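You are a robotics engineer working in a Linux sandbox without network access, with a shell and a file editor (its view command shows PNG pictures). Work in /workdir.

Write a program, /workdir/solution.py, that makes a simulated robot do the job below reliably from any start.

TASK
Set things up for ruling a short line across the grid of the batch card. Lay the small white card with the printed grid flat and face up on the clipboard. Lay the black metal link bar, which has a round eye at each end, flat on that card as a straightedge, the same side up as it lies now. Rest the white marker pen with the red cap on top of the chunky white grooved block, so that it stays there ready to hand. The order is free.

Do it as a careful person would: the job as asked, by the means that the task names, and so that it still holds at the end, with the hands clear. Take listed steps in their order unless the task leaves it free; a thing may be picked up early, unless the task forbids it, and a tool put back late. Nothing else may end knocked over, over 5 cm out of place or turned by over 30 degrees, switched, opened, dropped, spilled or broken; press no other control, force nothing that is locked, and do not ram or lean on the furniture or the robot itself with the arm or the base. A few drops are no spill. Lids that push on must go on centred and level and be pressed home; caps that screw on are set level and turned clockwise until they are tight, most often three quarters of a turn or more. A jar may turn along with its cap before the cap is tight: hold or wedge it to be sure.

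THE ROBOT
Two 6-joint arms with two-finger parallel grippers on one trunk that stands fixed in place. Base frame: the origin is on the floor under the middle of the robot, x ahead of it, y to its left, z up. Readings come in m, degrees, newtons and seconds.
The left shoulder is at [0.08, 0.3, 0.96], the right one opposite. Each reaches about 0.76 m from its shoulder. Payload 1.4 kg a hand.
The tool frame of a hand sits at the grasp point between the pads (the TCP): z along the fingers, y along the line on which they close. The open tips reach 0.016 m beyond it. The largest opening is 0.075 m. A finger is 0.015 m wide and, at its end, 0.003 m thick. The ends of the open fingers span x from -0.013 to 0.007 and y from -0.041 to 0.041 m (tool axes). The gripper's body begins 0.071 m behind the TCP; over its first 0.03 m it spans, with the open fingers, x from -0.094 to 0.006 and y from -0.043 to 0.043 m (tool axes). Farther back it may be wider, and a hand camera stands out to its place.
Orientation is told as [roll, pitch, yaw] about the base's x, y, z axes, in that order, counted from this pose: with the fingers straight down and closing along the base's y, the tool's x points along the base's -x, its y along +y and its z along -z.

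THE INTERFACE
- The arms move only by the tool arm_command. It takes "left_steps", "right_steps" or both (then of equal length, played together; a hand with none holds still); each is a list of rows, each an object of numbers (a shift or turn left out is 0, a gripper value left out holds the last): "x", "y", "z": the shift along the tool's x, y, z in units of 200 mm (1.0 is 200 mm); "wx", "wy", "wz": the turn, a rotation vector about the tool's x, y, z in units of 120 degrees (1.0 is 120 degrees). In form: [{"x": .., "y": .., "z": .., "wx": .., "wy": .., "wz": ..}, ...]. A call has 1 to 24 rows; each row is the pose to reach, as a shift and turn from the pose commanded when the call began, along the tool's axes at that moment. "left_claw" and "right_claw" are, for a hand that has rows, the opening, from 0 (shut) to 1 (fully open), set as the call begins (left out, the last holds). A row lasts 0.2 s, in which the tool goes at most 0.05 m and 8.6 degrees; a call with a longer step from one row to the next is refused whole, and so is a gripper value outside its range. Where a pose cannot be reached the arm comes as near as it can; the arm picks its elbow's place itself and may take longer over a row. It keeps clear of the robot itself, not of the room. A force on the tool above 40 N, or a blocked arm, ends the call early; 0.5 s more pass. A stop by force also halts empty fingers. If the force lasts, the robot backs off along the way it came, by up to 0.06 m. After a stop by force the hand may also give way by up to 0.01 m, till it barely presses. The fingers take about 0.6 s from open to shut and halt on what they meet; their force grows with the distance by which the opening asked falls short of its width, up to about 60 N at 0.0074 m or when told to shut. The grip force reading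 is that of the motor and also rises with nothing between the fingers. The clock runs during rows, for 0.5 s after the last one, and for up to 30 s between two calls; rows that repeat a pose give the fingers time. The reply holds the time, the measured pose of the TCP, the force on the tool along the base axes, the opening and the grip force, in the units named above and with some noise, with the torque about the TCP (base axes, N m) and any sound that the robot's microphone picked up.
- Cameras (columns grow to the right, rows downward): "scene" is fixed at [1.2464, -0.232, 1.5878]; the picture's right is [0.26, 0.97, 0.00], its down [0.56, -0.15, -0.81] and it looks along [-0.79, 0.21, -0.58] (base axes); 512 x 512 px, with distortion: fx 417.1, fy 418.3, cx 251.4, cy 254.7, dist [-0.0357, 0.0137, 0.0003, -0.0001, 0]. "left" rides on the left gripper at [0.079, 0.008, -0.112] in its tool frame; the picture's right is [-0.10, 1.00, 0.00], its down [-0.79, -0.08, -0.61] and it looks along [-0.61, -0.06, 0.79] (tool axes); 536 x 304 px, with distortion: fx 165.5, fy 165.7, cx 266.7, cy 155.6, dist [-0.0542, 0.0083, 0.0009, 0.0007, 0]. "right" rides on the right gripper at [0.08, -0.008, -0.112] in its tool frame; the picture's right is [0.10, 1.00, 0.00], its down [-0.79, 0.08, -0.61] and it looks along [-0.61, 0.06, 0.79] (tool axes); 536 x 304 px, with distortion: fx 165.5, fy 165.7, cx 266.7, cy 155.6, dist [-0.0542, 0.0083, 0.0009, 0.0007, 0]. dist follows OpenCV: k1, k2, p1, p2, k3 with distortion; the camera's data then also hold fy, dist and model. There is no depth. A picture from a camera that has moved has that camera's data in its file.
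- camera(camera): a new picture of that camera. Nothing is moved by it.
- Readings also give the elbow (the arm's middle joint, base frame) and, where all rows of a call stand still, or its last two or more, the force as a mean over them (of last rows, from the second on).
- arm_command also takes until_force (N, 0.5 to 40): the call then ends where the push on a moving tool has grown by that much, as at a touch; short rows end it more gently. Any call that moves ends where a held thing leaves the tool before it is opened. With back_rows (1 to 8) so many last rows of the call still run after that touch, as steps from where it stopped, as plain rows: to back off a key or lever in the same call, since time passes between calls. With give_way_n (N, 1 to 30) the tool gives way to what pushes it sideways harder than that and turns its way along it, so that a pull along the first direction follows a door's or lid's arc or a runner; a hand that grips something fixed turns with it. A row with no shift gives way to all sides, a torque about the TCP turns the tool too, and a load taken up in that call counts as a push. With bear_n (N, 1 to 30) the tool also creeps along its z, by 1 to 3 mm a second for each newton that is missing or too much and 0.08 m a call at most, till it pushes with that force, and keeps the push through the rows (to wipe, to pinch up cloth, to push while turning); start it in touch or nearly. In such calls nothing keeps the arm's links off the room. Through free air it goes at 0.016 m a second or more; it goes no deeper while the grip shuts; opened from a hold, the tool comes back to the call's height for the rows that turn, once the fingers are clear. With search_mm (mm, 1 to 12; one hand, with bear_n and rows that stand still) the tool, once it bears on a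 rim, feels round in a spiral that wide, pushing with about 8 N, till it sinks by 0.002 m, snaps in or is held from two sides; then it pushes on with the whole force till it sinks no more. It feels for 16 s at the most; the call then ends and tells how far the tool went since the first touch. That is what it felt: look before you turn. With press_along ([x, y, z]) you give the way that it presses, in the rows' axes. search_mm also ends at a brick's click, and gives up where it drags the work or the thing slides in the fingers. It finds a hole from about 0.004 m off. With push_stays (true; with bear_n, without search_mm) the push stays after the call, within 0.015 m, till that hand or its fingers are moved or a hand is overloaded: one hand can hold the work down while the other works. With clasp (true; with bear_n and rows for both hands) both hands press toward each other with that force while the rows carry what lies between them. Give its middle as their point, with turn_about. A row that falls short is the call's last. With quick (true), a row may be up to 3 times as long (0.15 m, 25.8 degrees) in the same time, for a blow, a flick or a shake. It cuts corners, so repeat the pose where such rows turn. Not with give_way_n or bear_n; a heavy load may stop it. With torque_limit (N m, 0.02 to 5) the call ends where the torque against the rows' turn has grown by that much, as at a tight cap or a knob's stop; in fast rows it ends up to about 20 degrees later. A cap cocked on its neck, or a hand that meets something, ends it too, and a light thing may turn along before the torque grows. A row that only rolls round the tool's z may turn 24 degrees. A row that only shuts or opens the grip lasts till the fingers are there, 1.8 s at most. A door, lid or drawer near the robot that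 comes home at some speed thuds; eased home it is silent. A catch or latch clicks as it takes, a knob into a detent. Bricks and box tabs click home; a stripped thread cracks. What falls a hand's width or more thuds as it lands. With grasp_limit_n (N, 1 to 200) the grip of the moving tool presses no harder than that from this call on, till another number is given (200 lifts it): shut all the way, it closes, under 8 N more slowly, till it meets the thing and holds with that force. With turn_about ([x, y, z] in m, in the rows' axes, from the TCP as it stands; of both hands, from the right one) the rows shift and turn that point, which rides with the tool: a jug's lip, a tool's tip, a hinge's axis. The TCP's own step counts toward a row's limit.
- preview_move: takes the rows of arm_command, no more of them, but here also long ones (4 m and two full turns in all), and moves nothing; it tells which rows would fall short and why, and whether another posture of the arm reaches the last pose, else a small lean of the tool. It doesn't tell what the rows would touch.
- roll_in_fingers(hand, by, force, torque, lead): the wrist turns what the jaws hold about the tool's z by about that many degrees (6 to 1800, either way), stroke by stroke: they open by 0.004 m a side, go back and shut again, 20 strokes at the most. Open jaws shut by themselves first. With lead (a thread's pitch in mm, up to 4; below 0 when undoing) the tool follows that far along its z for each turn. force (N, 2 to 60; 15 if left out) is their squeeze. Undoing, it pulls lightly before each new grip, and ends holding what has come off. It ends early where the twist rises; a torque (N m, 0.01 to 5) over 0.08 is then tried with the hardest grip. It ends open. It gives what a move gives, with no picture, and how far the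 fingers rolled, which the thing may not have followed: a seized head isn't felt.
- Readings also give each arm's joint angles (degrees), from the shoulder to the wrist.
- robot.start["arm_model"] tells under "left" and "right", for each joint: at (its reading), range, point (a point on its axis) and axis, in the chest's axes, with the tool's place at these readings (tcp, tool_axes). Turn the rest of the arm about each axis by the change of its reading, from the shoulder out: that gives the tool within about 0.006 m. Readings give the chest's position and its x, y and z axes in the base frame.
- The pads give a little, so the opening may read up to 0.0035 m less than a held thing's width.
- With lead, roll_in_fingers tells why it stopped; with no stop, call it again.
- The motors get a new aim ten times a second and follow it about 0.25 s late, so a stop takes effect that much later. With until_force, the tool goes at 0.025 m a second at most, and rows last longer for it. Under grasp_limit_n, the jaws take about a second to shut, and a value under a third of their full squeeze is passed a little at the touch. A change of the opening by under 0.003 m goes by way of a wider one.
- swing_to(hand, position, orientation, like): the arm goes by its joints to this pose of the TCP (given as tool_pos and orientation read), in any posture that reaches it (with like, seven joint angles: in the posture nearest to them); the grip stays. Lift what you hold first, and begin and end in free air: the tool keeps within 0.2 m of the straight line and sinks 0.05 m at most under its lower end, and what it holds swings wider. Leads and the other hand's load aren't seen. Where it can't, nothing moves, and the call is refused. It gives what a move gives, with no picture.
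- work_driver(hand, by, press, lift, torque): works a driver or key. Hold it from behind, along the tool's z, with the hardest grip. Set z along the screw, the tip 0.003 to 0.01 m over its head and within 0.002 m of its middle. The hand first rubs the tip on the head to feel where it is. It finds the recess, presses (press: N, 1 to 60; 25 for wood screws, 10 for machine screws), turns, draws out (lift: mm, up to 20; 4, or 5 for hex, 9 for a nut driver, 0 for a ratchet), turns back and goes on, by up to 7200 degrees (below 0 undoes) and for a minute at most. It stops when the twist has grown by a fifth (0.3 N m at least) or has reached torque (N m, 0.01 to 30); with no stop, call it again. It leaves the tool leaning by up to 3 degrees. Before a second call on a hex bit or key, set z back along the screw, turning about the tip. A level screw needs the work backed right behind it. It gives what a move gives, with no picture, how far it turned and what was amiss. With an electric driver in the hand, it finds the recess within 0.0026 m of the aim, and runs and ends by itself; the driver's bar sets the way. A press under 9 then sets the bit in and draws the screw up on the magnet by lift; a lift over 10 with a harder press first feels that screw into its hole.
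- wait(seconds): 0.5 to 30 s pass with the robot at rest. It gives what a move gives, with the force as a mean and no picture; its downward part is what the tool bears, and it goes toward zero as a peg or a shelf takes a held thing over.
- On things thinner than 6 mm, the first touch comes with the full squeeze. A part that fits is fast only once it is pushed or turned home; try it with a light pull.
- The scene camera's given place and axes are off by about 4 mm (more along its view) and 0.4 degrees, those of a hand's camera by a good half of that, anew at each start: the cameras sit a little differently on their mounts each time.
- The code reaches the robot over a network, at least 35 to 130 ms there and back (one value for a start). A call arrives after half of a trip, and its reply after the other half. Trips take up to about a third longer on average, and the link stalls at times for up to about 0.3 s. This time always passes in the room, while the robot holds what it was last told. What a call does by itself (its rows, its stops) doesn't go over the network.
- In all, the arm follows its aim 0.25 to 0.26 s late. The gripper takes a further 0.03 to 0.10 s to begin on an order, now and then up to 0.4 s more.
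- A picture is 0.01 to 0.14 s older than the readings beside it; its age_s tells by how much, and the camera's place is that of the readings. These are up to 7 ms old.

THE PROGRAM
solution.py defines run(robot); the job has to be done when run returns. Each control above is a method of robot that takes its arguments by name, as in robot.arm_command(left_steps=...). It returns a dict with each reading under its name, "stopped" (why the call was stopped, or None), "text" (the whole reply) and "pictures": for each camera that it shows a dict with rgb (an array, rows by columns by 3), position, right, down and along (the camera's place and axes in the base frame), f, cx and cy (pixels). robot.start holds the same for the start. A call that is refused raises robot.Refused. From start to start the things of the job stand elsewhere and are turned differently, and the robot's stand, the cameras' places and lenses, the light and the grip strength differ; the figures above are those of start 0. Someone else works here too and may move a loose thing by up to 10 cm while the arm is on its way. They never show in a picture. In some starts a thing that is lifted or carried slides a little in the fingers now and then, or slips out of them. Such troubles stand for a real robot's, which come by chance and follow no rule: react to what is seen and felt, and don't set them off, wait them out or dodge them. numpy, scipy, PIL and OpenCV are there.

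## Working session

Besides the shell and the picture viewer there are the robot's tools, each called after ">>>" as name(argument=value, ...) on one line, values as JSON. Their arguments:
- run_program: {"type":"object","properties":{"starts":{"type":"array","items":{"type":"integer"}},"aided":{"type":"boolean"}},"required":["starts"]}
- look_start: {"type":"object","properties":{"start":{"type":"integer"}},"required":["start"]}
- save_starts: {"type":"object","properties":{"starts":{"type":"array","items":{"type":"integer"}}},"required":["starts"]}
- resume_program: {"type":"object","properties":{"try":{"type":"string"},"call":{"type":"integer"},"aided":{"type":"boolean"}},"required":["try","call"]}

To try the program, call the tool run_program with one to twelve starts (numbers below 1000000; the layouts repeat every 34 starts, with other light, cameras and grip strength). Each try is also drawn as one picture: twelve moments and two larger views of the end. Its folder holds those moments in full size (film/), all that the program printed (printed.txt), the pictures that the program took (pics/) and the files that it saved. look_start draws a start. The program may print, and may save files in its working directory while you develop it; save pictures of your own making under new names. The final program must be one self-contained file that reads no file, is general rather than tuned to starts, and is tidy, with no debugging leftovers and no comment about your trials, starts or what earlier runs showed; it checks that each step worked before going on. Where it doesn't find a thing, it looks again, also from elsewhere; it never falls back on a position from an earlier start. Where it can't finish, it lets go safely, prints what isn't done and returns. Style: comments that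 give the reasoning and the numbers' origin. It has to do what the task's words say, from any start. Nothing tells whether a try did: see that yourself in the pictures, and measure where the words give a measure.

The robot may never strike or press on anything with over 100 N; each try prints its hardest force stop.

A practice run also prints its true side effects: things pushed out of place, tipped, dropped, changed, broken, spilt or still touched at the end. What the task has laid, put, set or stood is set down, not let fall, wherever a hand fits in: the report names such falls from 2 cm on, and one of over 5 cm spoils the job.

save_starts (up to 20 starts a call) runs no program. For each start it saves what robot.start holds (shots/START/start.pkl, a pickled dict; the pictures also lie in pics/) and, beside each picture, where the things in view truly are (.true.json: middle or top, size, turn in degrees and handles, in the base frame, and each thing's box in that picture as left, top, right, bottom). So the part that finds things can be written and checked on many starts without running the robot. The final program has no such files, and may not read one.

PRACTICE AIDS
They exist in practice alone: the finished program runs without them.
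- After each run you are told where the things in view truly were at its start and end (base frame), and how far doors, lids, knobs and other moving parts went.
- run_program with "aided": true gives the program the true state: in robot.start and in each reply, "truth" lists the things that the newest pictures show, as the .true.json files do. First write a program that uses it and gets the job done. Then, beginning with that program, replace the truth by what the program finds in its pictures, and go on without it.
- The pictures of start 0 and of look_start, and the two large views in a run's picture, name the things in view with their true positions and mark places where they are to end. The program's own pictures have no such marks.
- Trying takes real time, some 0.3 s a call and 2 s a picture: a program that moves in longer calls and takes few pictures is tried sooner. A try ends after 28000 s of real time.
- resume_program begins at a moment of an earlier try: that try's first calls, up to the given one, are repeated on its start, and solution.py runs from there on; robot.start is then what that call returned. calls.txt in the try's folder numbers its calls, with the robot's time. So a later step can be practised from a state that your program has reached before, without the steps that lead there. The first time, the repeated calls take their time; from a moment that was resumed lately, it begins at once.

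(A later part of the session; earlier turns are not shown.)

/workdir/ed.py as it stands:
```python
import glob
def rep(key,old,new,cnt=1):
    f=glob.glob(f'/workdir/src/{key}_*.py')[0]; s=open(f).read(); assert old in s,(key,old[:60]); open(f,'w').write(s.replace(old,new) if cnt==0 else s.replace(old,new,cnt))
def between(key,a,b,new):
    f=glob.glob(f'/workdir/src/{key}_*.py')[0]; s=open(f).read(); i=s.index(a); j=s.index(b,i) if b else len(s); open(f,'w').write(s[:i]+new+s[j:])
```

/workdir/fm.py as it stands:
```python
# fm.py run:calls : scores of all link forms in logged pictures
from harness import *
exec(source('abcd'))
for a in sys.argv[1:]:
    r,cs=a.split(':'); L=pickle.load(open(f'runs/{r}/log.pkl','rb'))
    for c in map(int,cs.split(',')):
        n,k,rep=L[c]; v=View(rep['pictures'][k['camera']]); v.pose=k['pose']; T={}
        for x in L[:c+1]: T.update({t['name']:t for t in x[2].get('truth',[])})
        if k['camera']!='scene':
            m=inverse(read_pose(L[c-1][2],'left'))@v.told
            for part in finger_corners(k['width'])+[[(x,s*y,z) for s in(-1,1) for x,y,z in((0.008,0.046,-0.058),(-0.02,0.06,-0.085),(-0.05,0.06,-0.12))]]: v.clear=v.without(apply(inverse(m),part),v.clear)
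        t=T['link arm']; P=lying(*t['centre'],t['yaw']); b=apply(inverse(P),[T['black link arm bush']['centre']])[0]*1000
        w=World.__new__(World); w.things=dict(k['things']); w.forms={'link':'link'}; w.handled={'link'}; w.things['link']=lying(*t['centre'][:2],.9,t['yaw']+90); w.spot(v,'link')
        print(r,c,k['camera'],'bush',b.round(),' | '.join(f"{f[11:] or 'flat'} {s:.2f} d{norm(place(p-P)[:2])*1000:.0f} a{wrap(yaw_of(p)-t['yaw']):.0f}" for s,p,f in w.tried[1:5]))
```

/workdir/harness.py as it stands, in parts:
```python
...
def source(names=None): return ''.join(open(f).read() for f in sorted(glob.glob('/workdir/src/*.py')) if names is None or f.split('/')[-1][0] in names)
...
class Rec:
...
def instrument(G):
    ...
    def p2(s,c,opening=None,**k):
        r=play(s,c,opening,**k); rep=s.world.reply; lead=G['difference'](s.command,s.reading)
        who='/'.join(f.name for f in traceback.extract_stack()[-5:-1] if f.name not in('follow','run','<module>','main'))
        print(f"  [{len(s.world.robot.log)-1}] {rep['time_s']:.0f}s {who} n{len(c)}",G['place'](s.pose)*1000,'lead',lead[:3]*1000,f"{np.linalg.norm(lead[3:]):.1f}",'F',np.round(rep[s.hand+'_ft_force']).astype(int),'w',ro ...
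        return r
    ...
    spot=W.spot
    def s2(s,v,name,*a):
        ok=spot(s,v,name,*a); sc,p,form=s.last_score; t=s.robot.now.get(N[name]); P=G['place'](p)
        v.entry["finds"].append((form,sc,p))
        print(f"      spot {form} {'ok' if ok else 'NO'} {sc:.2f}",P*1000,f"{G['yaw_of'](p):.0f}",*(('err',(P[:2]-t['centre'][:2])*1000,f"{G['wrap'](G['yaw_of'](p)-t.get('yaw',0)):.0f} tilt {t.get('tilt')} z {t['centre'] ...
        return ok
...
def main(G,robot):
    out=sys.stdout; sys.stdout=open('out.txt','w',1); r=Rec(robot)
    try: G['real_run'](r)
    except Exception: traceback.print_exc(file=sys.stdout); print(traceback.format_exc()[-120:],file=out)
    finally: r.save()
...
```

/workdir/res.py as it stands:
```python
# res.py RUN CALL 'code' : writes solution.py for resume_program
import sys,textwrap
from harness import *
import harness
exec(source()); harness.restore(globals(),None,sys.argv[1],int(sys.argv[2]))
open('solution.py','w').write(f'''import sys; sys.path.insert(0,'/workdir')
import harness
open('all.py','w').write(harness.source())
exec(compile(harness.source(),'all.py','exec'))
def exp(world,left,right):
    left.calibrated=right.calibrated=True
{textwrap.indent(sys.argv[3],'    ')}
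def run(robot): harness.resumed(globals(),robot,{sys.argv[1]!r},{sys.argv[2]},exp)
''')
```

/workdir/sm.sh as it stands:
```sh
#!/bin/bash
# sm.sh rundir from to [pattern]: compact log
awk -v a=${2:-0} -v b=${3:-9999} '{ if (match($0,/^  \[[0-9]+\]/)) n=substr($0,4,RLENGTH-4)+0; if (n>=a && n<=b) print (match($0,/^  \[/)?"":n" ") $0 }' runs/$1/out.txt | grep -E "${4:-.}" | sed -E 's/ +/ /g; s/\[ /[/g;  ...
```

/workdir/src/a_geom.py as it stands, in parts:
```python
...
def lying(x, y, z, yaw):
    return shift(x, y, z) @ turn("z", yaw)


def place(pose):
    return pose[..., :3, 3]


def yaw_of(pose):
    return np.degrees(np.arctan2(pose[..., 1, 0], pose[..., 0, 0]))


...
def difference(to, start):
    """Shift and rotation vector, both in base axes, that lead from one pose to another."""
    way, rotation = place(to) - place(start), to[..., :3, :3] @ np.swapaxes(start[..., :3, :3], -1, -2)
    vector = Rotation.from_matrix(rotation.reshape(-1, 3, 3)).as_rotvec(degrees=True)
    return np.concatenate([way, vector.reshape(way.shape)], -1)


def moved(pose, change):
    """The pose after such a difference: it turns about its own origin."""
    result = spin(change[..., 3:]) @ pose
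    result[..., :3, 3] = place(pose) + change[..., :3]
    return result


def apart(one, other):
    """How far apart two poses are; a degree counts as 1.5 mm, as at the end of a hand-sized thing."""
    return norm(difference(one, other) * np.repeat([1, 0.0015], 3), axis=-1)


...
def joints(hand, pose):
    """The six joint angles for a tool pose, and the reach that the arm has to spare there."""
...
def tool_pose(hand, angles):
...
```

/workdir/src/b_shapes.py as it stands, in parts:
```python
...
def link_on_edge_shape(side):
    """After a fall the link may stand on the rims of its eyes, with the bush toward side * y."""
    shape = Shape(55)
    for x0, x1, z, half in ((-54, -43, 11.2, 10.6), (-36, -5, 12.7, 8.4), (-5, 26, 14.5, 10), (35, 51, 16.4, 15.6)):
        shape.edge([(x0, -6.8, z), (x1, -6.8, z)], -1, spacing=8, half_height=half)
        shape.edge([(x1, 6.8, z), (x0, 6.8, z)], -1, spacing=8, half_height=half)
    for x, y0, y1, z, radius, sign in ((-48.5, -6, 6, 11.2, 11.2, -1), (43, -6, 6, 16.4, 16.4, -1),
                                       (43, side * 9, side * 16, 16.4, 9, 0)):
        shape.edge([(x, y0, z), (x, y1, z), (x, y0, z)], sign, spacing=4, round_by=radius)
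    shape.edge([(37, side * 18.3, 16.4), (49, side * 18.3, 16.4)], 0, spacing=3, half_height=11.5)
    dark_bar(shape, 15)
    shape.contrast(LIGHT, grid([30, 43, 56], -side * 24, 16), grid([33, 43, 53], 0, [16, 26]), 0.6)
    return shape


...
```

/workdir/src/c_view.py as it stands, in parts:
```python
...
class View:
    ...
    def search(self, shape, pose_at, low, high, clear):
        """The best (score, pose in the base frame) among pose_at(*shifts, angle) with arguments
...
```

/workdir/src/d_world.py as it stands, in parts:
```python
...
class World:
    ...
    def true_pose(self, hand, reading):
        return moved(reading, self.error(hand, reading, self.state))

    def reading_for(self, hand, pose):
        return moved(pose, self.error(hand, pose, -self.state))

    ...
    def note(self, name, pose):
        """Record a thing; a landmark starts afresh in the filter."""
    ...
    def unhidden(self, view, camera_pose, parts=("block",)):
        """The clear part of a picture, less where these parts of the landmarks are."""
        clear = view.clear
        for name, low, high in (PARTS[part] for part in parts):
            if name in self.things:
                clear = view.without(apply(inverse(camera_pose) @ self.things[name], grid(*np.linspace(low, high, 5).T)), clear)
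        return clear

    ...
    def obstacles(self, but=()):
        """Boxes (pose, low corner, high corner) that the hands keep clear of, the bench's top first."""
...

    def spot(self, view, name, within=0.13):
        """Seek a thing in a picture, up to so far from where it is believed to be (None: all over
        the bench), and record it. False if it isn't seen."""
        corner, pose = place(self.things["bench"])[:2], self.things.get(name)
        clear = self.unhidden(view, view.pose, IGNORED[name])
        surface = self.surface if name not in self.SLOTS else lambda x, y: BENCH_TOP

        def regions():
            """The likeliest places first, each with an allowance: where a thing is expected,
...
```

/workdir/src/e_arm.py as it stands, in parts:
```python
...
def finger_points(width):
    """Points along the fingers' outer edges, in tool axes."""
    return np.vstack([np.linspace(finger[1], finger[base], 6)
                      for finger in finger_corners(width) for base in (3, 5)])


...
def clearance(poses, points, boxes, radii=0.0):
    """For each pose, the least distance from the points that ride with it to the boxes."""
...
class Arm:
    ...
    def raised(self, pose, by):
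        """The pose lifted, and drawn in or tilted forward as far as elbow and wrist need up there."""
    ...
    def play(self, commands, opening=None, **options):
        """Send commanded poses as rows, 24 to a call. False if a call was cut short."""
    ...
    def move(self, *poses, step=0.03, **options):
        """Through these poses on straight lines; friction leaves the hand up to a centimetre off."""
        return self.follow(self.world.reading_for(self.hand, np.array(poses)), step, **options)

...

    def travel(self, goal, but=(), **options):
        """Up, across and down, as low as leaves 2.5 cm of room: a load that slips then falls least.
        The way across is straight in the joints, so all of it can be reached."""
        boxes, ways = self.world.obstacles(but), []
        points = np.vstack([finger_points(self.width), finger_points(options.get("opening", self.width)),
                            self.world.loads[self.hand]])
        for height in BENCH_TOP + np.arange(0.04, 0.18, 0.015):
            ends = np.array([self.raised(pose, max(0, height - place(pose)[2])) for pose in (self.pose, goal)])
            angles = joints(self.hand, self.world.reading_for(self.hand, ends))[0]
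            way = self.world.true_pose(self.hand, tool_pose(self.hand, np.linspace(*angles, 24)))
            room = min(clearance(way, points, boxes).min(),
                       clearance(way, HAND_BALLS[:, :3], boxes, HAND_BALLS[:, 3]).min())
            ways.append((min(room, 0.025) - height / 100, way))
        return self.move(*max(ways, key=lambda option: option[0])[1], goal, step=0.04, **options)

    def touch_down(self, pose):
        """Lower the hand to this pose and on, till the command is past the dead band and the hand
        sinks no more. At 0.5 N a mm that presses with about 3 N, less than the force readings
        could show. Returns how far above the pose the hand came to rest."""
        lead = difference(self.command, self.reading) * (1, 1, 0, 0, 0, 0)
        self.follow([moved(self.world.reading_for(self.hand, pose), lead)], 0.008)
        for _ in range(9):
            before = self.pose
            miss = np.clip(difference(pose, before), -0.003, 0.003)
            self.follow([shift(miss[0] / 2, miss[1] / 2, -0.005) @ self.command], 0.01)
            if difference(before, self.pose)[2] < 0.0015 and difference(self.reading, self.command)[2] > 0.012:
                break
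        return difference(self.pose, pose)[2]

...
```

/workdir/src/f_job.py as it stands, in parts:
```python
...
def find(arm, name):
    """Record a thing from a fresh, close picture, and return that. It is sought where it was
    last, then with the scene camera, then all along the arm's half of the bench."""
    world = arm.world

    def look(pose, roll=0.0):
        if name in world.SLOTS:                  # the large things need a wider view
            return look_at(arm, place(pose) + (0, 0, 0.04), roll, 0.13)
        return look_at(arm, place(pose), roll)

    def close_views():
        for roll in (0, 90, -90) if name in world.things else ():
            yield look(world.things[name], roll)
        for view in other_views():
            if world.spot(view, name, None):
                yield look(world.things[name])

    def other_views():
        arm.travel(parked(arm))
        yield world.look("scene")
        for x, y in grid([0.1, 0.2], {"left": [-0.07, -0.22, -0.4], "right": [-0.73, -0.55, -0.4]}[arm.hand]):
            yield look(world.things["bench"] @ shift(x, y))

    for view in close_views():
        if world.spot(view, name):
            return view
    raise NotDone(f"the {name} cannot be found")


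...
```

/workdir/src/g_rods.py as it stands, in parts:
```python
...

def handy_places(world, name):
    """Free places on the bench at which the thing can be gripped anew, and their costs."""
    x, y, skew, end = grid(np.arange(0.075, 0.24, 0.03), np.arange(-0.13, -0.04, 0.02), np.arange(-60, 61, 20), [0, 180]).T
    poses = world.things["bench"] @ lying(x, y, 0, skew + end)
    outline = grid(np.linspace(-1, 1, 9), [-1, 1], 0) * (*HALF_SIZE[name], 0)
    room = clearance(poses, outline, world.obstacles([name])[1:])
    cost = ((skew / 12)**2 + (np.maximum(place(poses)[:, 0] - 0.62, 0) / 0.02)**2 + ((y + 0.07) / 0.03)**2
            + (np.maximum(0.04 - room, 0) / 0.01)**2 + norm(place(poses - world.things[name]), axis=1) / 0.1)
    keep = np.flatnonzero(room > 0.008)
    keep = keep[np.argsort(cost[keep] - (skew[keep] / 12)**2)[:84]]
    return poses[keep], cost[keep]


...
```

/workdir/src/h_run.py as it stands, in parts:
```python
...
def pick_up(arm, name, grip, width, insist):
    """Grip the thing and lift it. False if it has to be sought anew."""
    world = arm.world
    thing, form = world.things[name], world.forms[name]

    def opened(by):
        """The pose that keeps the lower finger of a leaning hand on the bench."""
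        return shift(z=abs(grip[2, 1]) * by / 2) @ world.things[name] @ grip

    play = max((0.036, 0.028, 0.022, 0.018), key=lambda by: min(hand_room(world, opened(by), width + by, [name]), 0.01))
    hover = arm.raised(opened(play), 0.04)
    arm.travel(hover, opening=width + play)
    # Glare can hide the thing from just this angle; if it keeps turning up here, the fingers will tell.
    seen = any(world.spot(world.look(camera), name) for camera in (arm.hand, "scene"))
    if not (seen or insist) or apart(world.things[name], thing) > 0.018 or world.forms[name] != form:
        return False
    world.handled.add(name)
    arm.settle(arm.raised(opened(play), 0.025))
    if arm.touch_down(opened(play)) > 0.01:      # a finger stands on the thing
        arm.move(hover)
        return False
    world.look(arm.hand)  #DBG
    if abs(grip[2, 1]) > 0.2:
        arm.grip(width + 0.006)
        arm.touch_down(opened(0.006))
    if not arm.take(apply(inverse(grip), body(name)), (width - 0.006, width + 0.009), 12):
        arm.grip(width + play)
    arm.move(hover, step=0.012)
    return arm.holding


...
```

```bash
cd /workdir; cat > e.py <<'EOF'
from ed import *
rep('b','sign, spacing=4, round_by=radius)','sign, spacing=4 if sign else 2, round_by=radius)')
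rep('b','0, spacing=3, half_height=11.5)','0, spacing=2, half_height=11.5)')
between('d','    def spot(self',None,'''    def regions(self, name, within):
        """Where to seek a thing, as (middle, half size, height at x and y, allowance), the likeliest
        first. Where it is expected, part of it will do; where it has no business, it has to show clearly."""
        corner, pose = place(self.things["bench"])[:2], self.things.get(name)
        surface = self.surface if name not in self.SLOTS else lambda x, y: BENCH_TOP
        if pose is not None:
            yield place(pose)[:2], 0.012, lambda x, y: place(pose)[2], 0.15
            if within != 0:
                yield place(pose)[:2], within or 0.13, surface, 0.0
        if name in self.handled and within != 0:
            yield place(self.things["block"])[:2], (0.1, 0.04), lambda x, y: BLOCK_TOP, -0.03
        if pose is None or within is None:
            for index in np.argsort(abs(np.arange(len(STRETCHES)) - USUAL_STRETCH[name])):
                right, left = STRETCHES[index]
                yield (corner + (0.16, (left + right) / 2), (0.16, (left - right) / 2), surface,
                       0.0 if index == USUAL_STRETCH[name] else -0.06)

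    def spot(self, view, name, within=0.13, any_form=False):
        """Seek a thing in a picture, up to so far from where it is believed to be (None: all over
        the bench), and record it. False if it isn't seen."""
        corner, pose = place(self.things["bench"])[:2], self.things.get(name)
        clear = self.unhidden(view, view.pose, IGNORED[name])
        # Only the robot's own handling can have tipped a thing over.
        forms = [form for form in SHAPES if form.startswith(name) and any_form and name in self.handled]
        best, found = 0.0, None
        self.tried = []  #DBG
        for middle, half, height, allowance in self.regions(name, within):
            expected = allowance > 0
            yaws = yaw_of(pose) + np.array([-7, 7]) if expected else (0, 355)
            low = *np.clip(middle - half, corner + (-0.01, -0.9), corner + (0.35, 0)), yaws[0]
            high = *np.clip(middle + half, corner + (0.01, -0.89), corner + (0.36, 0.006)), yaws[1]
            on_block = np.max(height(*middle[:, None])) > BLOCK_TOP - 0.02
            for form in forms if forms and not expected else [self.forms[name]]:
                score, candidate = view.search(SHAPES[form], lambda x, y, yaw: lying(x, y, height(x, y), yaw),
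                                               low, high, view.clear if on_block else clear)
                self.tried.append((score, candidate, form))  #DBG
                # In a close call the expected place wins, and so does the right side up.
                merit = score + 0.03 * expected - 0.05 * (form != name)
                if score > GOOD_FIT[name] - allowance and merit > best:
                    best, found = merit, (score, candidate, form)
            if best > GOOD_FIT[name] + 0.07 and (found[2] == name or not expected):
                break
        self.last_score = found or max(self.tried, key=lambda t: t[0])  #DBG
        if found is None:
            return False
        score, candidate, self.forms[name] = found
        # The filter knows a landmark better than one picture does, unless it has clearly been moved.
        if pose is not None and name in self.SLOTS and (apart(candidate, pose) < 0.008 or score < GOOD_FIT[name]):
            return apart(candidate, pose) < 0.008
        self.note(name, candidate)
        return True
''')
rep('f','if world.spot(view, name, None):','if world.spot(view, name, None, any_form=True):')
rep('f','''        if world.spot(view, name):
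            return view''','''        if world.spot(view, name, any_form=True):
            return view''')
rep('h','thing, form = world.things[name], world.forms[name]','thing = world.things[name]')
rep('h',' or world.forms[name] != form:',':')
rep('h','(width - 0.006, width + 0.009), 12)','(0.009, width + 0.009), 12)')
between('e','    def travel(','    def touch_down','''    def travel(self, goal, but=(), **options):
        """Up, across and down, everywhere as low as leaves 2.5 cm of room, as one carries what may
        be dropped. The way across is straight in the joints, so all of it can be reached."""
        world, boxes = self.world, self.world.obstacles(but)
        points = np.vstack([finger_points(self.width), finger_points(options.get("opening", self.width)),
                            world.loads[self.hand]])
        heights = BENCH_TOP + np.arange(0.04, 0.18, 0.015)
        ends = np.array([[self.raised(pose, max(0, height - place(pose)[2])) for height in heights]
                         for pose in (self.pose, goal)])
        angles = joints(self.hand, world.reading_for(self.hand, ends))[0]
        ways = world.true_pose(self.hand, tool_pose(self.hand, np.linspace(*angles, 24)))     # one for each height
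        room = np.minimum(clearance(ways, points, boxes), clearance(ways, HAND_BALLS[:, :3], boxes, HAND_BALLS[:, 3]))
        needed = heights[np.argmax(np.minimum(room, 0.025) - heights / 100, 1)]
        # Ramps at 45 degrees lead up to and down from each obstacle, with a step to spare.
        along = np.r_[0, np.cumsum(apart(ways[1:, 0], ways[:-1, 0]))]
        levels = np.interp((maximum_filter(needed, 3) - abs(along - along[:, None])).max(1), heights, range(len(heights)))
        below, above = (ways[range(len(ways)), rounded(levels).astype(int)] for rounded in (np.floor, np.ceil))
        return self.move(*moved(below, difference(above, below) * (levels % 1)[:, None]), goal, step=0.04, **options)

''')
EOF
python3 e.py; sed -i "s/w.spot(v,'link')/w.spot(v,'link',any_form=True)/" fm.py; python3 - <<'EOF'
s=open('/workdir/harness.py').read()
s=s.replace("def s2(s,v,name,*a):","def s2(s,v,name,*a,**k):").replace("ok=spot(s,v,name,*a)","ok=spot(s,v,name,*a,**k)")
s+='''def butterfingers(G,plan):
    """test rig: plan = {name: (share of the carry, roll)}; the fingers open there, once"""
    A=G['Arm']; play=A.play; plan=dict(plan)
    def p3(s,c,opening=None,**k):
        f=sys._getframe(1)
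        while f and f.f_code.co_name!='bring_over': f=f.f_back
        if f and s.holding and f.f_locals['name'] in plan:
            share,roll=plan.pop(f.f_locals['name']); play(s,c[:max(1,int(len(c)*share))],opening,**k)
            if roll:
                ax=s.command[:3,0]*(1,1,0); ax/=np.linalg.norm(ax); play(s,[G['moved'](s.command,np.r_[0,0,.02,ax*roll]*t) for t in np.linspace(0,1,9)[1:]])
            s.world.loads[s.hand]=G['NO_LOAD']; play(s,[s.command]*3,.05); play(s,[s.command]*3,0); print('      TEST DROP'); return False
        return play(s,c,opening,**k)
    A.play=p3
'''
s=s.replace("f.name not in('follow',","f.name not in('p3','follow',")
open('/workdir/harness.py','w').write(s)
EOF
python3 fm.py 025_start15:23,26,29,32,34,37; python3 res.py 022_start15 119 'harness.butterfingers(globals(),{"link":(.3,40)}); print(attempt(left,"link"))'; ./sm.sh 022_start15 116 120
```

```text
025_start15 23 left bush [43. 13.  2.] flat 0.64 d26 a-177 | left 0.75 d9 a-3 | right 0.73 d5 a-1 | down 0.71 d11 a-6
025_start15 26 left bush [43. 13.  2.] flat 0.61 d23 a17 | left 0.75 d2 a1 | right 0.74 d2 a2 | down 0.79 d2 a-1
025_start15 29 left bush [43. 13.  2.] flat 0.62 d16 a5 | left 0.80 d6 a1 | right 0.76 d7 a1 | down 0.71 d10 a-4
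025_start15 32 left bush [43. 13.  2.] flat 0.60 d24 a-175 | left 0.82 d6 a1 | right 0.76 d7 a-0 | down 0.68 d12 a-5
025_start15 34 scene bush [43. 13.  2.] flat 0.67 d9 a1 | left 0.77 d2 a-5 | right 0.74 d2 a2 | down 0.81 d2 a-3
025_start15 37 left bush [43. 13.  2.] flat 0.61 d21 a-179 | left 0.77 d5 a0 | right 0.72 d2 a-1 | down 0.69 d12 a-5
 [116] look left fit 0.56
116 TRUE marker=[0.596, 0.132, 0.969] y180 t0
116 spot marker ok 0.73 [606 128 958] -179 err [10 -3] 1
116 spot block ok 0.56 [598 152 900] -0 err [3 -1] -0
 [117] 204s look_at/travel/move n9 [546 23 999] lead [-1 -2 0] 0 F [6 -3 3] w 74 0 
 [119] look left fit 0.48
119 spot card ok 0.79 [564 -42 904] -34 err [2 -2] 0
 [120] 210s look_at/travel/move n16 [512 354 994] lead [-1 -1 5] 1 F [7 1 3] w 74 0 
```

>>> resume_program(try="022_start15", call=119, aided=true)

```text
start 15: the program ran to its end; ended at 294 s after 56 calls; force stops 0; side effects: none; picture: runs/026_start15/film.png
truly, at the start (base frame, m): index card middle [0.519, -0.43, 0.901], turned -30.0 degrees; clipboard middle [0.586, -0.063, 0.91], turned 2.0 degrees; link arm middle [0.527, 0.312, 0.907], turned 171.0 degrees; marker pen middle [0.519, 0.252, 0.909], turned -171.0 degrees; white nest block middle [0.595, 0.154, 0.935], turned 0.0 degrees; black link arm bush middle [0.485, 0.319, 0.92], slid to 0.0 (shut 0.0, open 0.01); near fixture clamp middle [0.537, -0.587, 1.013], turned to 31.0 degrees (shut 0.0, open 95.0); near fixture swing stop middle [0.67, -0.463, 1.043], turned to -90.0 degrees (shut -90.0, open 0.0); red tag middle [0.443, -0.145, 0.879], turned 0.0 degrees; sensor lead middle [0.731, -0.55, 0.931]; thin grey lead middle [0.744, 0.065, 0.906]; round sensor connector middle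 [0.685, -0.245, 0.907], turned 9.0 degrees
truly, at the end (base frame, m): index card middle [0.564, -0.042, 0.906], turned -34.0 degrees; clipboard middle [0.586, -0.063, 0.91], turned 2.0 degrees; link arm middle [0.563, -0.043, 0.914], turned 145.0 degrees; marker pen middle [0.596, 0.132, 0.969], turned 180.0 degrees; white nest block middle [0.595, 0.154, 0.935], turned 0.0 degrees; black link arm bush middle [0.527, -0.019, 0.927], slid to 0.0 (shut 0.0, open 0.01); red tag middle [0.443, -0.145, 0.879], turned 0.0 degrees; thin grey lead middle [0.744, 0.063, 0.906]; round sensor connector middle [0.684, -0.246, 0.907], turned 10.0 degrees; near fixture clamp middle [0.537, -0.587, 1.013], turned to 31.0 degrees (shut 0.0, open 95.0); white plug middle [0.836, -0.209, 0.951], turned -5.0 degrees; near fixture swing stop middle [0.67, -0.463, 1.043], turned to -90.0 degrees (shut -90.0, open 0.0)
truly, parts that move: black link arm bush slides from 0 (shut) to 10 (open) mm: 0 at the start, 0 to 0 on the way, 0 at the end; near fixture clamp turns from 0 (shut) to 95 (open) degrees: 31 at the start, 31 to 31 on the way, 31 at the end; near fixture swing stop turns from -90 (shut) to 0 (open) degrees: -90 at the start, -90 to -90 on the way, -90 at the end
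```

```bash
cd /workdir; ./sm.sh 026_start15 0 999 'pick |TEST|TRUE link| NO '; cat > devdrop.py <<'EOF'
import sys; sys.path.insert(0,'/workdir')
import harness
open('all.py','w').write(harness.source())
exec(compile(harness.source(),'all.py','exec')); harness.instrument(globals()); real_run=run
def run(robot):
    g=np.random.default_rng(int(abs(robot.start['pictures']['scene']['f'])*1000))
    harness.butterfingers(globals(),{n:(g.uniform(.15,.9),g.uniform(-55,55)*(n=='link')) for n in ('link','marker')})
    harness.main(globals(),robot)
EOF
cp devdrop.py solution.py
```

```text
6 pick link 0 final_places [16 -0 16] 0 39.0
23 TEST DROP
28 TRUE link=[0.538, 0.246, 0.907] y-174 t0
28 pick link 0 final_places [16 -0 16] 0 42.0
43 TRUE link=[0.56, -0.036, 0.94] y146 t2
51 TRUE link=[0.562, -0.044, 0.914] y145 t0
```

>>> run_program(starts=[26,28,29,30,31,32,33], aided=true)

```text
start 26: the program ran to its end; ended at 756 s after 368 calls; force stops 0; side effects: link was dropped, not set down; picture: runs/027_start26/film.png
truly, at the start (base frame, m): index card middle [0.601, -0.288, 0.901], turned 102.0 degrees; clipboard middle [0.636, -0.013, 0.91], turned 2.0 degrees; link arm middle [0.652, 0.386, 0.907], turned 1.0 degrees; marker pen middle [0.638, 0.298, 0.909], turned 177.0 degrees; white nest block middle [0.645, 0.204, 0.935], turned 0.0 degrees; red tag middle [0.493, -0.095, 0.879], turned 0.0 degrees; black link arm bush middle [0.695, 0.387, 0.92], slid to 0.0 (shut 0.0, open 0.01); near fixture clamp middle [0.587, -0.537, 1.013], turned to 31.0 degrees (shut 0.0, open 95.0); round sensor connector middle [0.735, -0.195, 0.907], turned 9.0 degrees; near fixture swing stop middle [0.72, -0.413, 1.043], turned to -90.0 degrees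 (shut -90.0, open 0.0); sensor lead middle [0.781, -0.5, 0.931]; thin grey lead middle [0.794, 0.115, 0.906]
truly, at the end (base frame, m): index card middle [0.604, 0.012, 0.906], turned 150.0 degrees; clipboard middle [0.633, -0.012, 0.91], turned 9.0 degrees; link arm middle [0.506, 0.073, 0.913], turned -65.0 degrees; marker pen middle [0.64, 0.199, 0.968], turned 170.0 degrees; white nest block middle [0.642, 0.217, 0.935], turned -4.0 degrees; red tag middle [0.493, -0.095, 0.879], turned 0.0 degrees; near fixture clamp middle [0.587, -0.537, 1.013], turned to 31.0 degrees (shut 0.0, open 95.0); black link arm bush middle [0.523, 0.034, 0.926], slid to 0.0 (shut 0.0, open 0.01); near fixture swing stop middle [0.72, -0.413, 1.043], turned to -90.0 degrees (shut -90.0, open 0.0)
truly, parts that move: black link arm bush slides from 0 (shut) to 10 (open) mm: 0 at the start, 0 to 0 on the way, 0 at the end; near fixture clamp turns from 0 (shut) to 95 (open) degrees: 31 at the start, 31 to 31 on the way, 31 at the end; near fixture swing stop turns from -90 (shut) to 0 (open) degrees: -90 at the start, -90 to -90 on the way, -90 at the end

start 28: the program ran to its end; ended at 1062 s after 590 calls; force stops 0; side effects: link tipped; picture: runs/027_start28/film.png
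truly, at the start (base frame, m): index card middle [0.548, -0.361, 0.901], turned 172.0 degrees; clipboard middle [0.586, -0.063, 0.91], turned 2.0 degrees; link arm middle [0.527, 0.315, 0.907], turned 152.0 degrees; marker pen middle [0.67, 0.275, 0.909], turned -138.0 degrees; white nest block middle [0.595, 0.154, 0.935], turned 0.0 degrees; black link arm bush middle [0.489, 0.336, 0.92], slid to 0.0 (shut 0.0, open 0.01); near fixture clamp middle [0.537, -0.587, 1.013], turned to 31.0 degrees (shut 0.0, open 95.0); near fixture swing stop middle [0.67, -0.463, 1.043], turned to -90.0 degrees (shut -90.0, open 0.0); red tag middle [0.443, -0.145, 0.879], turned 0.0 degrees; sensor lead middle [0.731, -0.55, 0.931]; thin grey lead middle [0.744, 0.065, 0.906]; round sensor connector middle [0.685, -0.245, 0.907], turned 9.0 degrees
truly, at the end (base frame, m): index card middle [0.552, -0.106, 0.906], turned 161.0 degrees; clipboard middle [0.586, -0.057, 0.91], turned 4.0 degrees; link arm middle [0.546, -0.102, 0.921], turned 155.0 degrees; marker pen middle [0.562, 0.134, 0.969], turned -179.0 degrees; white nest block middle [0.595, 0.154, 0.935], turned 0.0 degrees; red tag middle [0.443, -0.145, 0.879], turned 0.0 degrees; black link arm bush middle [0.505, -0.084, 0.914], slid to 0.0001 (shut 0.0, open 0.01); near fixture clamp middle [0.537, -0.587, 1.013], turned to 31.0 degrees (shut 0.0, open 95.0); round sensor connector middle [0.673, -0.255, 0.907], turned 7.0 degrees; near fixture swing stop middle [0.67, -0.463, 1.043], turned to -90.0 degrees (shut -90.0, open 0.0)
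truly, parts that move: black link arm bush slides from 0 (shut) to 10 (open) mm: 0 at the start, 0 to 0.1 on the way, 0.1 at the end; near fixture clamp turns from 0 (shut) to 95 (open) degrees: 31 at the start, 31 to 31 on the way, 31 at the end; near fixture swing stop turns from -90 (shut) to 0 (open) degrees: -90 at the start, -90 to -90 on the way, -90 at the end

start 29: the program ran to its end; ended at 394 s after 233 calls; force stops 0; side effects: none; picture: runs/027_start29/film.png
truly, at the start (base frame, m): index card middle [0.587, -0.317, 0.901], turned -121.0 degrees; clipboard middle [0.636, -0.063, 0.91], turned 2.0 degrees; link arm middle [0.702, 0.308, 0.907], turned 177.0 degrees; marker pen middle [0.577, 0.279, 0.909], turned 56.0 degrees; white nest block middle [0.645, 0.154, 0.935], turned 0.0 degrees; red tag middle [0.493, -0.145, 0.879], turned 0.0 degrees; black link arm bush middle [0.659, 0.31, 0.92], slid to 0.0 (shut 0.0, open 0.01); round sensor connector middle [0.735, -0.245, 0.907], turned 9.0 degrees; near fixture clamp middle [0.587, -0.587, 1.013], turned to 31.0 degrees (shut 0.0, open 95.0)
truly, at the end (base frame, m): index card middle [0.61, -0.053, 0.906], turned -33.0 degrees; clipboard middle [0.632, -0.064, 0.91], turned 2.0 degrees; link arm middle [0.608, -0.05, 0.914], turned 148.0 degrees; marker pen middle [0.642, 0.134, 0.968], turned 0.0 degrees; white nest block middle [0.645, 0.154, 0.935], turned 0.0 degrees; red tag middle [0.493, -0.145, 0.879], turned 0.0 degrees; near fixture clamp middle [0.587, -0.587, 1.013], turned to 31.0 degrees (shut 0.0, open 95.0); black link arm bush middle [0.571, -0.026, 0.927], slid to 0.0 (shut 0.0, open 0.01); near fixture swing stop middle [0.72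, -0.463, 1.043], turned to -90.0 degrees (shut -90.0, open 0.0); round sensor connector middle [0.726, -0.252, 0.907], turned 7.0 degrees
truly, parts that move: black link arm bush slides from 0 (shut) to 10 (open) mm: 0 at the start, 0 to 0 on the way, 0 at the end; near fixture clamp turns from 0 (shut) to 95 (open) degrees: 31 at the start, 31 to 31 on the way, 31 at the end; near fixture swing stop turns from -90 (shut) to 0 (open) degrees: -90 at the start, -90 to -90 on the way, -90 at the end

start 30: the program ran to its end; ended at 344 s after 205 calls; force stops 0; side effects: none; picture: runs/027_start30/film.png
truly, at the start (base frame, m): index card middle [0.624, -0.326, 0.901], turned 89.0 degrees; clipboard middle [0.686, 0.037, 0.91], turned 2.0 degrees; link arm middle [0.59, 0.372, 0.907], turned 65.0 degrees; marker pen middle [0.73, 0.342, 0.909], turned -6.0 degrees; white nest block middle [0.695, 0.254, 0.935], turned 0.0 degrees; black link arm bush middle [0.608, 0.411, 0.92], slid to 0.0 (shut 0.0, open 0.01); red tag middle [0.543, -0.045, 0.879], turned 0.0 degrees; near fixture clamp middle [0.637, -0.487, 1.013], turned to 31.0 degrees (shut 0.0, open 95.0); near fixture swing stop middle [0.77, -0.363, 1.043], turned to -90.0 degrees (shut -90.0, open 0.0); round sensor connector middle [0.785, -0.145, 0.907], turned 9.0 degrees
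truly, at the end (base frame, m): index card middle [0.656, 0.061, 0.906], turned 135.0 degrees; clipboard middle [0.684, 0.035, 0.91], turned 2.0 degrees; link arm middle [0.657, 0.064, 0.914], turned -40.0 degrees; marker pen middle [0.691, 0.233, 0.969], turned 0.0 degrees; white nest block middle [0.695, 0.255, 0.935], turned 0.0 degrees; near fixture clamp middle [0.637, -0.487, 1.013], turned to 31.0 degrees (shut 0.0, open 95.0); red tag middle [0.543, -0.045, 0.879], turned 0.0 degrees
truly, parts that move: black link arm bush slides from 0 (shut) to 10 (open) mm: 0 at the start, 0 to 0 on the way, 0 at the end; near fixture clamp turns from 0 (shut) to 95 (open) degrees: 31 at the start, 31 to 31 on the way, 31 at the end; near fixture swing stop turns from -90 (shut) to 0 (open) degrees: -90 at the start, -90 to -90 on the way, -90 at the end

start 31: the program ran to its end; ended at 380 s after 214 calls; force stops 0; side effects: none; picture: runs/027_start31/film.png
truly, at the start (base frame, m): index card middle [0.538, -0.38, 0.901], turned -113.0 degrees; clipboard middle [0.586, -0.063, 0.91], turned 2.0 degrees; link arm middle [0.509, 0.327, 0.907], turned -23.0 degrees; marker pen middle [0.57, 0.25, 0.909], turned 0.0 degrees; white nest block middle [0.595, 0.154, 0.935], turned 0.0 degrees; black link arm bush middle [0.549, 0.31, 0.92], slid to 0.0 (shut 0.0, open 0.01); near fixture clamp middle [0.537, -0.587, 1.013], turned to 31.0 degrees (shut 0.0, open 95.0); near fixture swing stop middle [0.67, -0.463, 1.043], turned to -90.0 degrees (shut -90.0, open 0.0); red tag middle [0.443, -0.145, 0.879], turned 0.0 degrees; sensor lead middle [0.731, -0.55, 0.931]; purple nutrunner bit middle [0.496, -0.9, 0.889], turned to 0.0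 degrees (shut 0.0, open 360.0); thin grey lead middle [0.744, 0.065, 0.906]; round sensor connector middle [0.685, -0.245, 0.907], turned 9.0 degrees
truly, at the end (base frame, m): index card middle [0.554, -0.047, 0.906], turned -33.0 degrees; clipboard middle [0.583, -0.068, 0.91], turned 2.0 degrees; link arm middle [0.552, -0.045, 0.914], turned -33.0 degrees; marker pen middle [0.583, 0.131, 0.968], turned 0.0 degrees; white nest block middle [0.595, 0.154, 0.935], turned 0.0 degrees; red tag middle [0.443, -0.145, 0.879], turned 0.0 degrees; near fixture clamp middle [0.537, -0.587, 1.013], turned to 31.0 degrees (shut 0.0, open 95.0); near fixture swing stop middle [0.67, -0.463, 1.043], turned to -90.0 degrees (shut -90.0, open 0.0); black link arm bush middle [0.588, -0.069, 0.927], slid to 0.0 (shut 0.0, open 0.01); round sensor connector middle [0.682, -0.251, 0.907], turned 8.0 degrees
truly, parts that move: black link arm bush slides from 0 (shut) to 10 (open) mm: 0 at the start, 0 to 0 on the way, 0 at the end; near fixture clamp turns from 0 (shut) to 95 (open) degrees: 31 at the start, 31 to 31 on the way, 31 at the end; near fixture swing stop turns from -90 (shut) to 0 (open) degrees: -90 at the start, -90 to -90 on the way, -90 at the end; purple nutrunner bit turns from 0 (shut) to 360 (open) degrees: 0 at the start, 0 to 0 on the way, 0 at the end

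start 32: the program ran to its end; ended at 441 s after 260 calls; force stops 0; side effects: none; picture: runs/027_start32/film.png
truly, at the start (base frame, m): index card middle [0.553, -0.286, 0.901], turned -9.0 degrees; clipboard middle [0.636, -0.012, 0.91], turned 2.0 degrees; link arm middle [0.596, 0.374, 0.907], turned 0.0 degrees; marker pen middle [0.62, 0.3, 0.909], turned 0.0 degrees; white nest block middle [0.614, 0.22, 0.935], turned -4.0 degrees; red tag middle [0.493, -0.095, 0.879], turned 0.0 degrees; black link arm bush middle [0.639, 0.374, 0.92], slid to 0.0 (shut 0.0, open 0.01); near fixture clamp middle [0.587, -0.537, 1.013], turned to 31.0 degrees (shut 0.0, open 95.0); round sensor connector middle [0.732, -0.176, 0.911], turned 7.0 degrees; near fixture swing stop middle [0.72, -0.413, 1.043], turned to -90.0 degrees (shut -90.0, open 0.0); thin grey lead middle [0.79, 0.129, 0.906]; sensor lead middle [0.781, -0.5, 0.931]
truly, at the end (base frame, m): index card middle [0.609, 0.012, 0.906], turned -18.0 degrees; clipboard middle [0.632, -0.013, 0.91], turned 2.0 degrees; link arm middle [0.609, 0.013, 0.914], turned -17.0 degrees; marker pen middle [0.618, 0.198, 0.969], turned -3.0 degrees; white nest block middle [0.614, 0.22, 0.935], turned -4.0 degrees; red tag middle [0.493, -0.095, 0.879], turned 0.0 degrees; near fixture clamp middle [0.587, -0.537, 1.013], turned to 31.0 degrees (shut 0.0, open 95.0); near fixture swing stop middle [0.72, -0.413, 1.043], turned to -90.0 degrees (shut -90.0, open 0.0)
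truly, parts that move: black link arm bush slides from 0 (shut) to 10 (open) mm: 0 at the start, 0 to 0 on the way, 0 at the end; near fixture clamp turns from 0 (shut) to 95 (open) degrees: 31 at the start, 31 to 31 on the way, 31 at the end; near fixture swing stop turns from -90 (shut) to 0 (open) degrees: -90 at the start, -90 to -90 on the way, -90 at the end

start 33: the program ran to its end; ended at 404 s after 224 calls; force stops 0; side effects: link on the floor; link was dropped, not set down; picture: runs/027_start33/film.png
truly, at the start (base frame, m): index card middle [0.633, -0.254, 0.901], turned -177.0 degrees; clipboard middle [0.686, -0.013, 0.91], turned 2.0 degrees; link arm middle [0.711, 0.375, 0.907], turned 146.0 degrees; marker pen middle [0.585, 0.332, 0.909], turned 74.0 degrees; white nest block middle [0.695, 0.204, 0.935], turned 0.0 degrees; red tag middle [0.543, -0.095, 0.879], turned 0.0 degrees; black link arm bush middle [0.675, 0.399, 0.92], slid to 0.0 (shut 0.0, open 0.01); near fixture clamp middle [0.637, -0.537, 1.013], turned to 31.0 degrees (shut 0.0, open 95.0); round sensor connector middle [0.785, -0.195, 0.907], turned 9.0 degrees; near fixture swing stop middle [0.77, -0.413, 1.043], turned to -90.0 degrees (shut -90.0, open 0.0)
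truly, at the end (base frame, m): index card middle [0.664, 0.018, 0.906], turned 165.0 degrees; clipboard middle [0.684, -0.014, 0.91], turned 2.0 degrees; link arm middle [0.569, 0.701, 0.007], turned -62.0 degrees; marker pen middle [0.669, 0.182, 0.968], turned 1.0 degrees; white nest block middle [0.695, 0.204, 0.935], turned 0.0 degrees; red tag middle [0.543, -0.095, 0.879], turned 0.0 degrees; near fixture clamp middle [0.637, -0.537, 1.013], turned to 31.0 degrees (shut 0.0, open 95.0)
truly, parts that move: black link arm bush slides from 0 (shut) to 10 (open) mm: 0 at the start, 0 to 0 on the way, 0 at the end; near fixture clamp turns from 0 (shut) to 95 (open) degrees: 31 at the start, 31 to 31 on the way, 31 at the end; near fixture swing stop turns from -90 (shut) to 0 (open) degrees: -90 at the start, -90 to -90 on the way, -90 at the end
```

```bash
cd /workdir; for s in 26 28 33; do echo == $s; ./sm.sh 027_start$s 80 999 'pick |TEST|TRUE (link|block)|NOT|stopped' | sed 's/final_places/F/; s/handy_places/H/; s/TRUE link=//; s/0\.\([0-9]*\),/\1/g' | cut -c1-110 | paste -sd'|'; done
```

```text
== 26
87 pick marker 0 F [7 -0 16] 0 45.0|104 TEST DROP|109 pick marker 0 F [7 -0 16] 0 45.0|148 pick link 0 F [2 0 16] 0 45.0|165 TEST DROP|170 [517 081 0.912] y-71 t6|177 pick link, bush down 18 F [17 -0 16] 0 45.0|184 TRUE block=[643 211 0.935] y-3 t0|191 pick link, bush down 16 F [17 -0 16] 0 45.0|208 TRUE block=[643 213 0.935] y-3 t0|208 [514 08 0.913] y-70 t5|215 pick link, bush down 16 F [17 -0 16] 0 45.0|227 [514 08 0.912] y-70 t6|233 TRUE block=[643 213 0.935] y-4 t0|233 [512 079 0.912] y-69 t5|240 pick link, bush down 16 F [17 -0 16] 0 45.0|257 [51 078 0.912] y-68 t5|264 pick link, bush down 16 F [17 -0 16] 0 45.0|281 [509 076 0.913] y-67 t5|288 pick link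, bush down 16 F [17 -0 16] 0 45.0|305 [508 075 0.913] y-66 t5|312 pick link, bush down 16 F [17 -0 16] 0 45.0|329 TRUE block=[642 217 0.935] y-4 t0|329 [506 073 0.913] y-65 t5|368 NOT DONE: the link is not on the card: the link cannot be found.
== 28
88 pick link 0 F [16 -0 16] 0 39.0|104 TEST DROP|109 [572 036 0.919] y-178 t173|116 pick link, bush down 13 F [49 3 15] 0 48.0|133 [57 039 0.919] y-179 t173|133 pick link, bush down 12 F [49 1 16] 0 39.0|147 [562 -045 0.944] y156 t128|150 [559 -041 0.939] y177 t118|159 [557 -029 0.931] y-178 t119|164 [555 -054 0.921] y-171 t173|164 pick link, bush down 0 F [17 -0 17] -5 45.0|182 [546 -052 0.948] y162 t128|190 [548 -054 0.926] y162 t128|195 [558 -029 0.921] y151 t173|195 pick link, bush down 0 F [15 -0 17] 0 36.0|206 [56 -031 0.921] y152 t173|212 [561 -033 0.921] y152 t173|212 pick link, bush down 0 F [15 -0 17] 0 36.0|223 [563 -035 0.921] y152 t173|229 [561 -039 0.921] y154 t173|229 pick link, bush down 0 F [15 -0 17] 0 36.0|240 [563 -041 0.921] y154 t173|246 pick link, bush down 0 F [16 -0 16] 0 39.0|258 [566 -043 0.921] y154 t173|264 [565 -045 0.921] y155 t173|264 pick link, bush down 0 F [16 -0 16] 0 39.0|275 [567 -047 0.921] y155 t173|281 [567 -052 0.921] y157 t173|281 pick link, bush down 0 F [16 -0 16] 0 39.0|292 [569 -053 0.921] y157 t173|299 [568 -053 0.921] y158 t173|302 pick marker 5 F [11 -7 21] -30 21.0|322 TEST DROP|327 pick marker 1 F [12 -1 19] -10 24.0|362 pick link, bush down 0 F [16 -0 16] 0 42.0|375 [571 -054 0.921] y158 t173|381 [572 -053 0.921] y159 t173|381 pick link, bush down 0 F [16 -0 16] 0 42.0|393 [575 -054 0.921] y160 t173|399 [573 -063 0.921] y163 t173|399 pick link, bush down 0 F [17 -0 16] 0 45.0|419 [574 -063 0.921] y162 t173|419 pick link, bush down 0 F [17 -0 15] 0 48.0|438 [574 -07 0.921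] y165 t173|438 pick link, bush down 0 F [17 -0 15] 0 48.0|456 [573 -074 0.921] y165 t173|456 pick link, bush down 0 F [17 -0 15] 0 48.0|472 [572 -077 0.921] y166 t173|472 pick link, bush down 0 F [17 -0 15] 0 48.0|487 [554 -062 0.941] y159 t123|497 [561 -065 0.931] y159 t122|502 [559 -079 0.921] y164 t173|502 pick link, bush down 0 F [17 -0 15] 0 48.0|518 [551 -062 0.938] y157 t123|522 [541 -087 0.956] y145 t122|529 [552 -092 0.931] y148 t122|534 [544 -115 0.921] y155 t173|534 pick link, bush down 0 F [17 -0 15] 0 48.0|550 [543 -088 0.941] y151 t126|558 [55 -09 0.929] y151 t125|563 [546 -101 0.921] y155 t173|563 pick link, bush down 0 F [17 -0 16] 0 45.0|574 [546 -101 0.922] y156 t173|579 [543 -088 0.949] y151 t127|587 [55 -09 0.929] y150 t126|590 NOT DONE: the link is not on the card: it cannot be got to stay there.
== 33
87 pick marker 1 F [-19 0 17] -5 45.0|93 pick marker 5 F [-30 5 20] -25 36.0|115 TEST DROP|120 pick marker 5 F [-30 5 20] -25 36.0|159 pick link 7 F [3 3 18] 15 51.0|180 TEST DROP|185 [696 385 0.907] y139 t0|185 pick link 13 F [49 3 15] 0 51.0| [198] 331s pick_up/move n10 [654 421 954] lead [0 0 0] 0 F [4 2 1] w 13 0 stopped in row 10 (left hand): the |201 [569 701 0.007] y-62 t0|213 pick link, bush down 64077 F [58 11 24] 45 51.0|224 NOT DONE: the link is not on the card: it lies where the hand cannot get at it.
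```

```bash
cd /workdir; ./sm.sh 027_start33 185 199 | cut -c1-130; ./sm.sh 027_start28 186 209 '\] [0-9]+s' | cut -c1-110; python3 zo.py link 027_start26:170,177 027_start28:182,190,206 027_start33:185,188,196 ; ./sm.sh 027_start26 168 186 | cut -c1-120
```

```text
 [185] look left fit 0.46
185 TRUE link=[0.696, 0.385, 0.907] y139 t0
185 spot link ok 0.81 [696 388 900] 139 err [0 3] -0
185 pick link 13 final_places [49 3 15] 0 51.0
 [186] 313s travel/move n11 [655 418 964] lead [1 -0 -9] 0 F [1 0 3] w 68 0 
 [188] look left fit 0.47
188 spot link ok 0.65 [689 387 900] 136 err [-6 2] -3
 [189] 317s settle/nudge n5 [652 419 940] lead [-0 -0 -10] 0 F [0 -1 2] w 68 0 
 [190] 318s pick_up/touch_down n3 [650 418 918] lead [-0 0 -3] 0 F [8 2 2] w 68 0 
 [191] 319s pick_up/touch_down n1 [650 419 916] lead [-0 0 -6] 0 F [3 0 2] w 68 0 
 [192] 320s pick_up/touch_down n1 [651 419 914] lead [-1 0 -9] 0 F [4 0 2] w 68 0 
 [193] 321s pick_up/touch_down n1 [652 419 912] lead [-2 0 -12] 0 F [0 0 3] w 68 0 
 [194] 321s pick_up/touch_down n1 [653 418 911] lead [-4 1 -16] 1 F [5 3 5] w 68 0 
 [196] look left fit 0.35
 [197] 327s pick_up/take/grip n4 [654 417 912] lead [-5 3 -16] 2 F [2 1 4] w 32 14 
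 [198] 331s pick_up/move n10 [654 421 954] lead [0 0 0] 0 F [4 2 1] w 13 0 stopped in row 10 (left hand): the held thing left the 
 [199] 334s travel/move n12 [626 407 1003] lead [2 0 -3] 0 F [2 0 2] w 74 0 
 [186] 347s set_down/touch_down n1 [543 -53 926] lead [-1 1 -9] 1 F [0 -1 2] w 19 10 
 [187] 347s set_down/touch_down n1 [544 -52 926] lead [-3 1 -14] 2 F [3 -6 4] w 19 11 
 [188] 349s set_down/ease_off n3 [544 -52 927] lead [0 0 -0] 0 F [0 1 -1] w 19 11 
 [191] 352s set_down/grip n4 [546 -50 930] lead [-1 -2 -5] 1 F [1 0 1] w 31 0 
 [192] 355s set_down/nudge n9 [538 -60 949] lead [-0 -1 9] 0 F [0 0 -1] w 31 0 
 [193] 359s travel/move n14 [523 -27 988] lead [-0 1 10] 1 F [5 -4 1] w 75 0 
 [196] 366s travel/move n9 [533 -16 975] lead [2 1 -6] 0 F [-4 2 -1] w 56 0 
 [199] 370s settle/nudge n5 [538 -18 953] lead [2 1 -6] 0 F [4 -2 3] w 56 0 
 [200] 372s pick_up/touch_down n5 [540 -18 935] lead [1 1 -6] 0 F [2 -2 2] w 56 0 
 [201] 373s pick_up/touch_down n1 [540 -17 928] lead [1 1 -4] 0 F [1 -1 2] w 56 0 
 [202] 374s pick_up/touch_down n1 [541 -18 924] lead [-0 2 -5] 0 F [4 -2 2] w 56 0 
 [203] 375s pick_up/touch_down n1 [542 -19 924] lead [-2 3 -10] 1 F [6 -4 5] w 56 0 
 [204] 376s pick_up/touch_down n1 [542 -19 923] lead [-3 4 -15] 2 F [7 -4 5] w 56 0 
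 [207] 381s pick_up/take/grip n4 [544 -19 921] lead [-4 4 -15] 2 F [-3 2 2] w 31 9 
 [208] 382s pick_up/grip n4 [546 -19 921] lead [-6 4 -14] 3 F [1 -1 2] w 55 0 
 [209] 385s pick_up/move n10 [536 -14 974] lead [-0 -0 -5] 0 F [-7 5 -3] w 55 0 
 [168] 278s travel/move n10 [598 310 995] lead [-0 -0 4] 0 F [14 1 4] w 75 0 
 [170] look left fit 0.49
170 TRUE card=[0.606, 0.01, 0.906] y143 t0
170 TRUE link=[0.517, 0.081, 0.912] y-71 t6
170 TRUE marker=[0.642, 0.179, 0.969] y-178 t18
170 spot link, bush down NO 0.55 [596 267 900] 6 err [79 186] 77 tilt 6 z 0.912
 [171] 287s travel/move n16 [599 231 1024] lead [-1 -1 5] 0 F [9 -1 4] w 75 0 
 [173] look left fit 0.49
173 spot link, bush right NO 0.68 [639 194 958] -176 err [122 113] -105 tilt 6 z 0.912
 [175] 298s travel/move n27 [617 227 1025] lead [0 2 4] 0 F [0 0 0] w 75 0 
 [177] look left fit 0.48
177 spot link, bush down ok 0.71 [671 134 904] -175 err [154 53] -104 tilt 6 z 0.912
177 pick link, bush down 18 final_places [17 -0 16] 0 45.0
 [178] 309s travel/move n17 [639 136 963] lead [3 -0 -2] 0 F [-8 3 -3] w 42 0 
 [180] look left fit 0.34
180 spot link, bush down NO 0.53 [571 182 958] -144 err [54 101] -73 tilt 6 z 0.912
 [181] look scene fit 0.56
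181 spot link, bush down NO 0.58 [742 158 958] -176 err [225 77] -105 tilt 6 z 0.912
 [182] 315s travel/move n9 [611 192 1023] lead [-0 2 6] 1 F [7 -2 3] w 75 0 
 [184] look left fit 0.35
184 TRUE block=[0.643, 0.211, 0.935] y-3 t0
184 TRUE marker=[0.641, 0.193, 0.968] y171 t36
184 spot link, bush down NO 0.59 [669 148 958] -147 err [152 67] -76 tilt 6 z 0.912
 [185] 323s travel/move n16 [652 135 1033] lead [-0 -1 -3] 0 F [10 -4 4] w 75 0 
```

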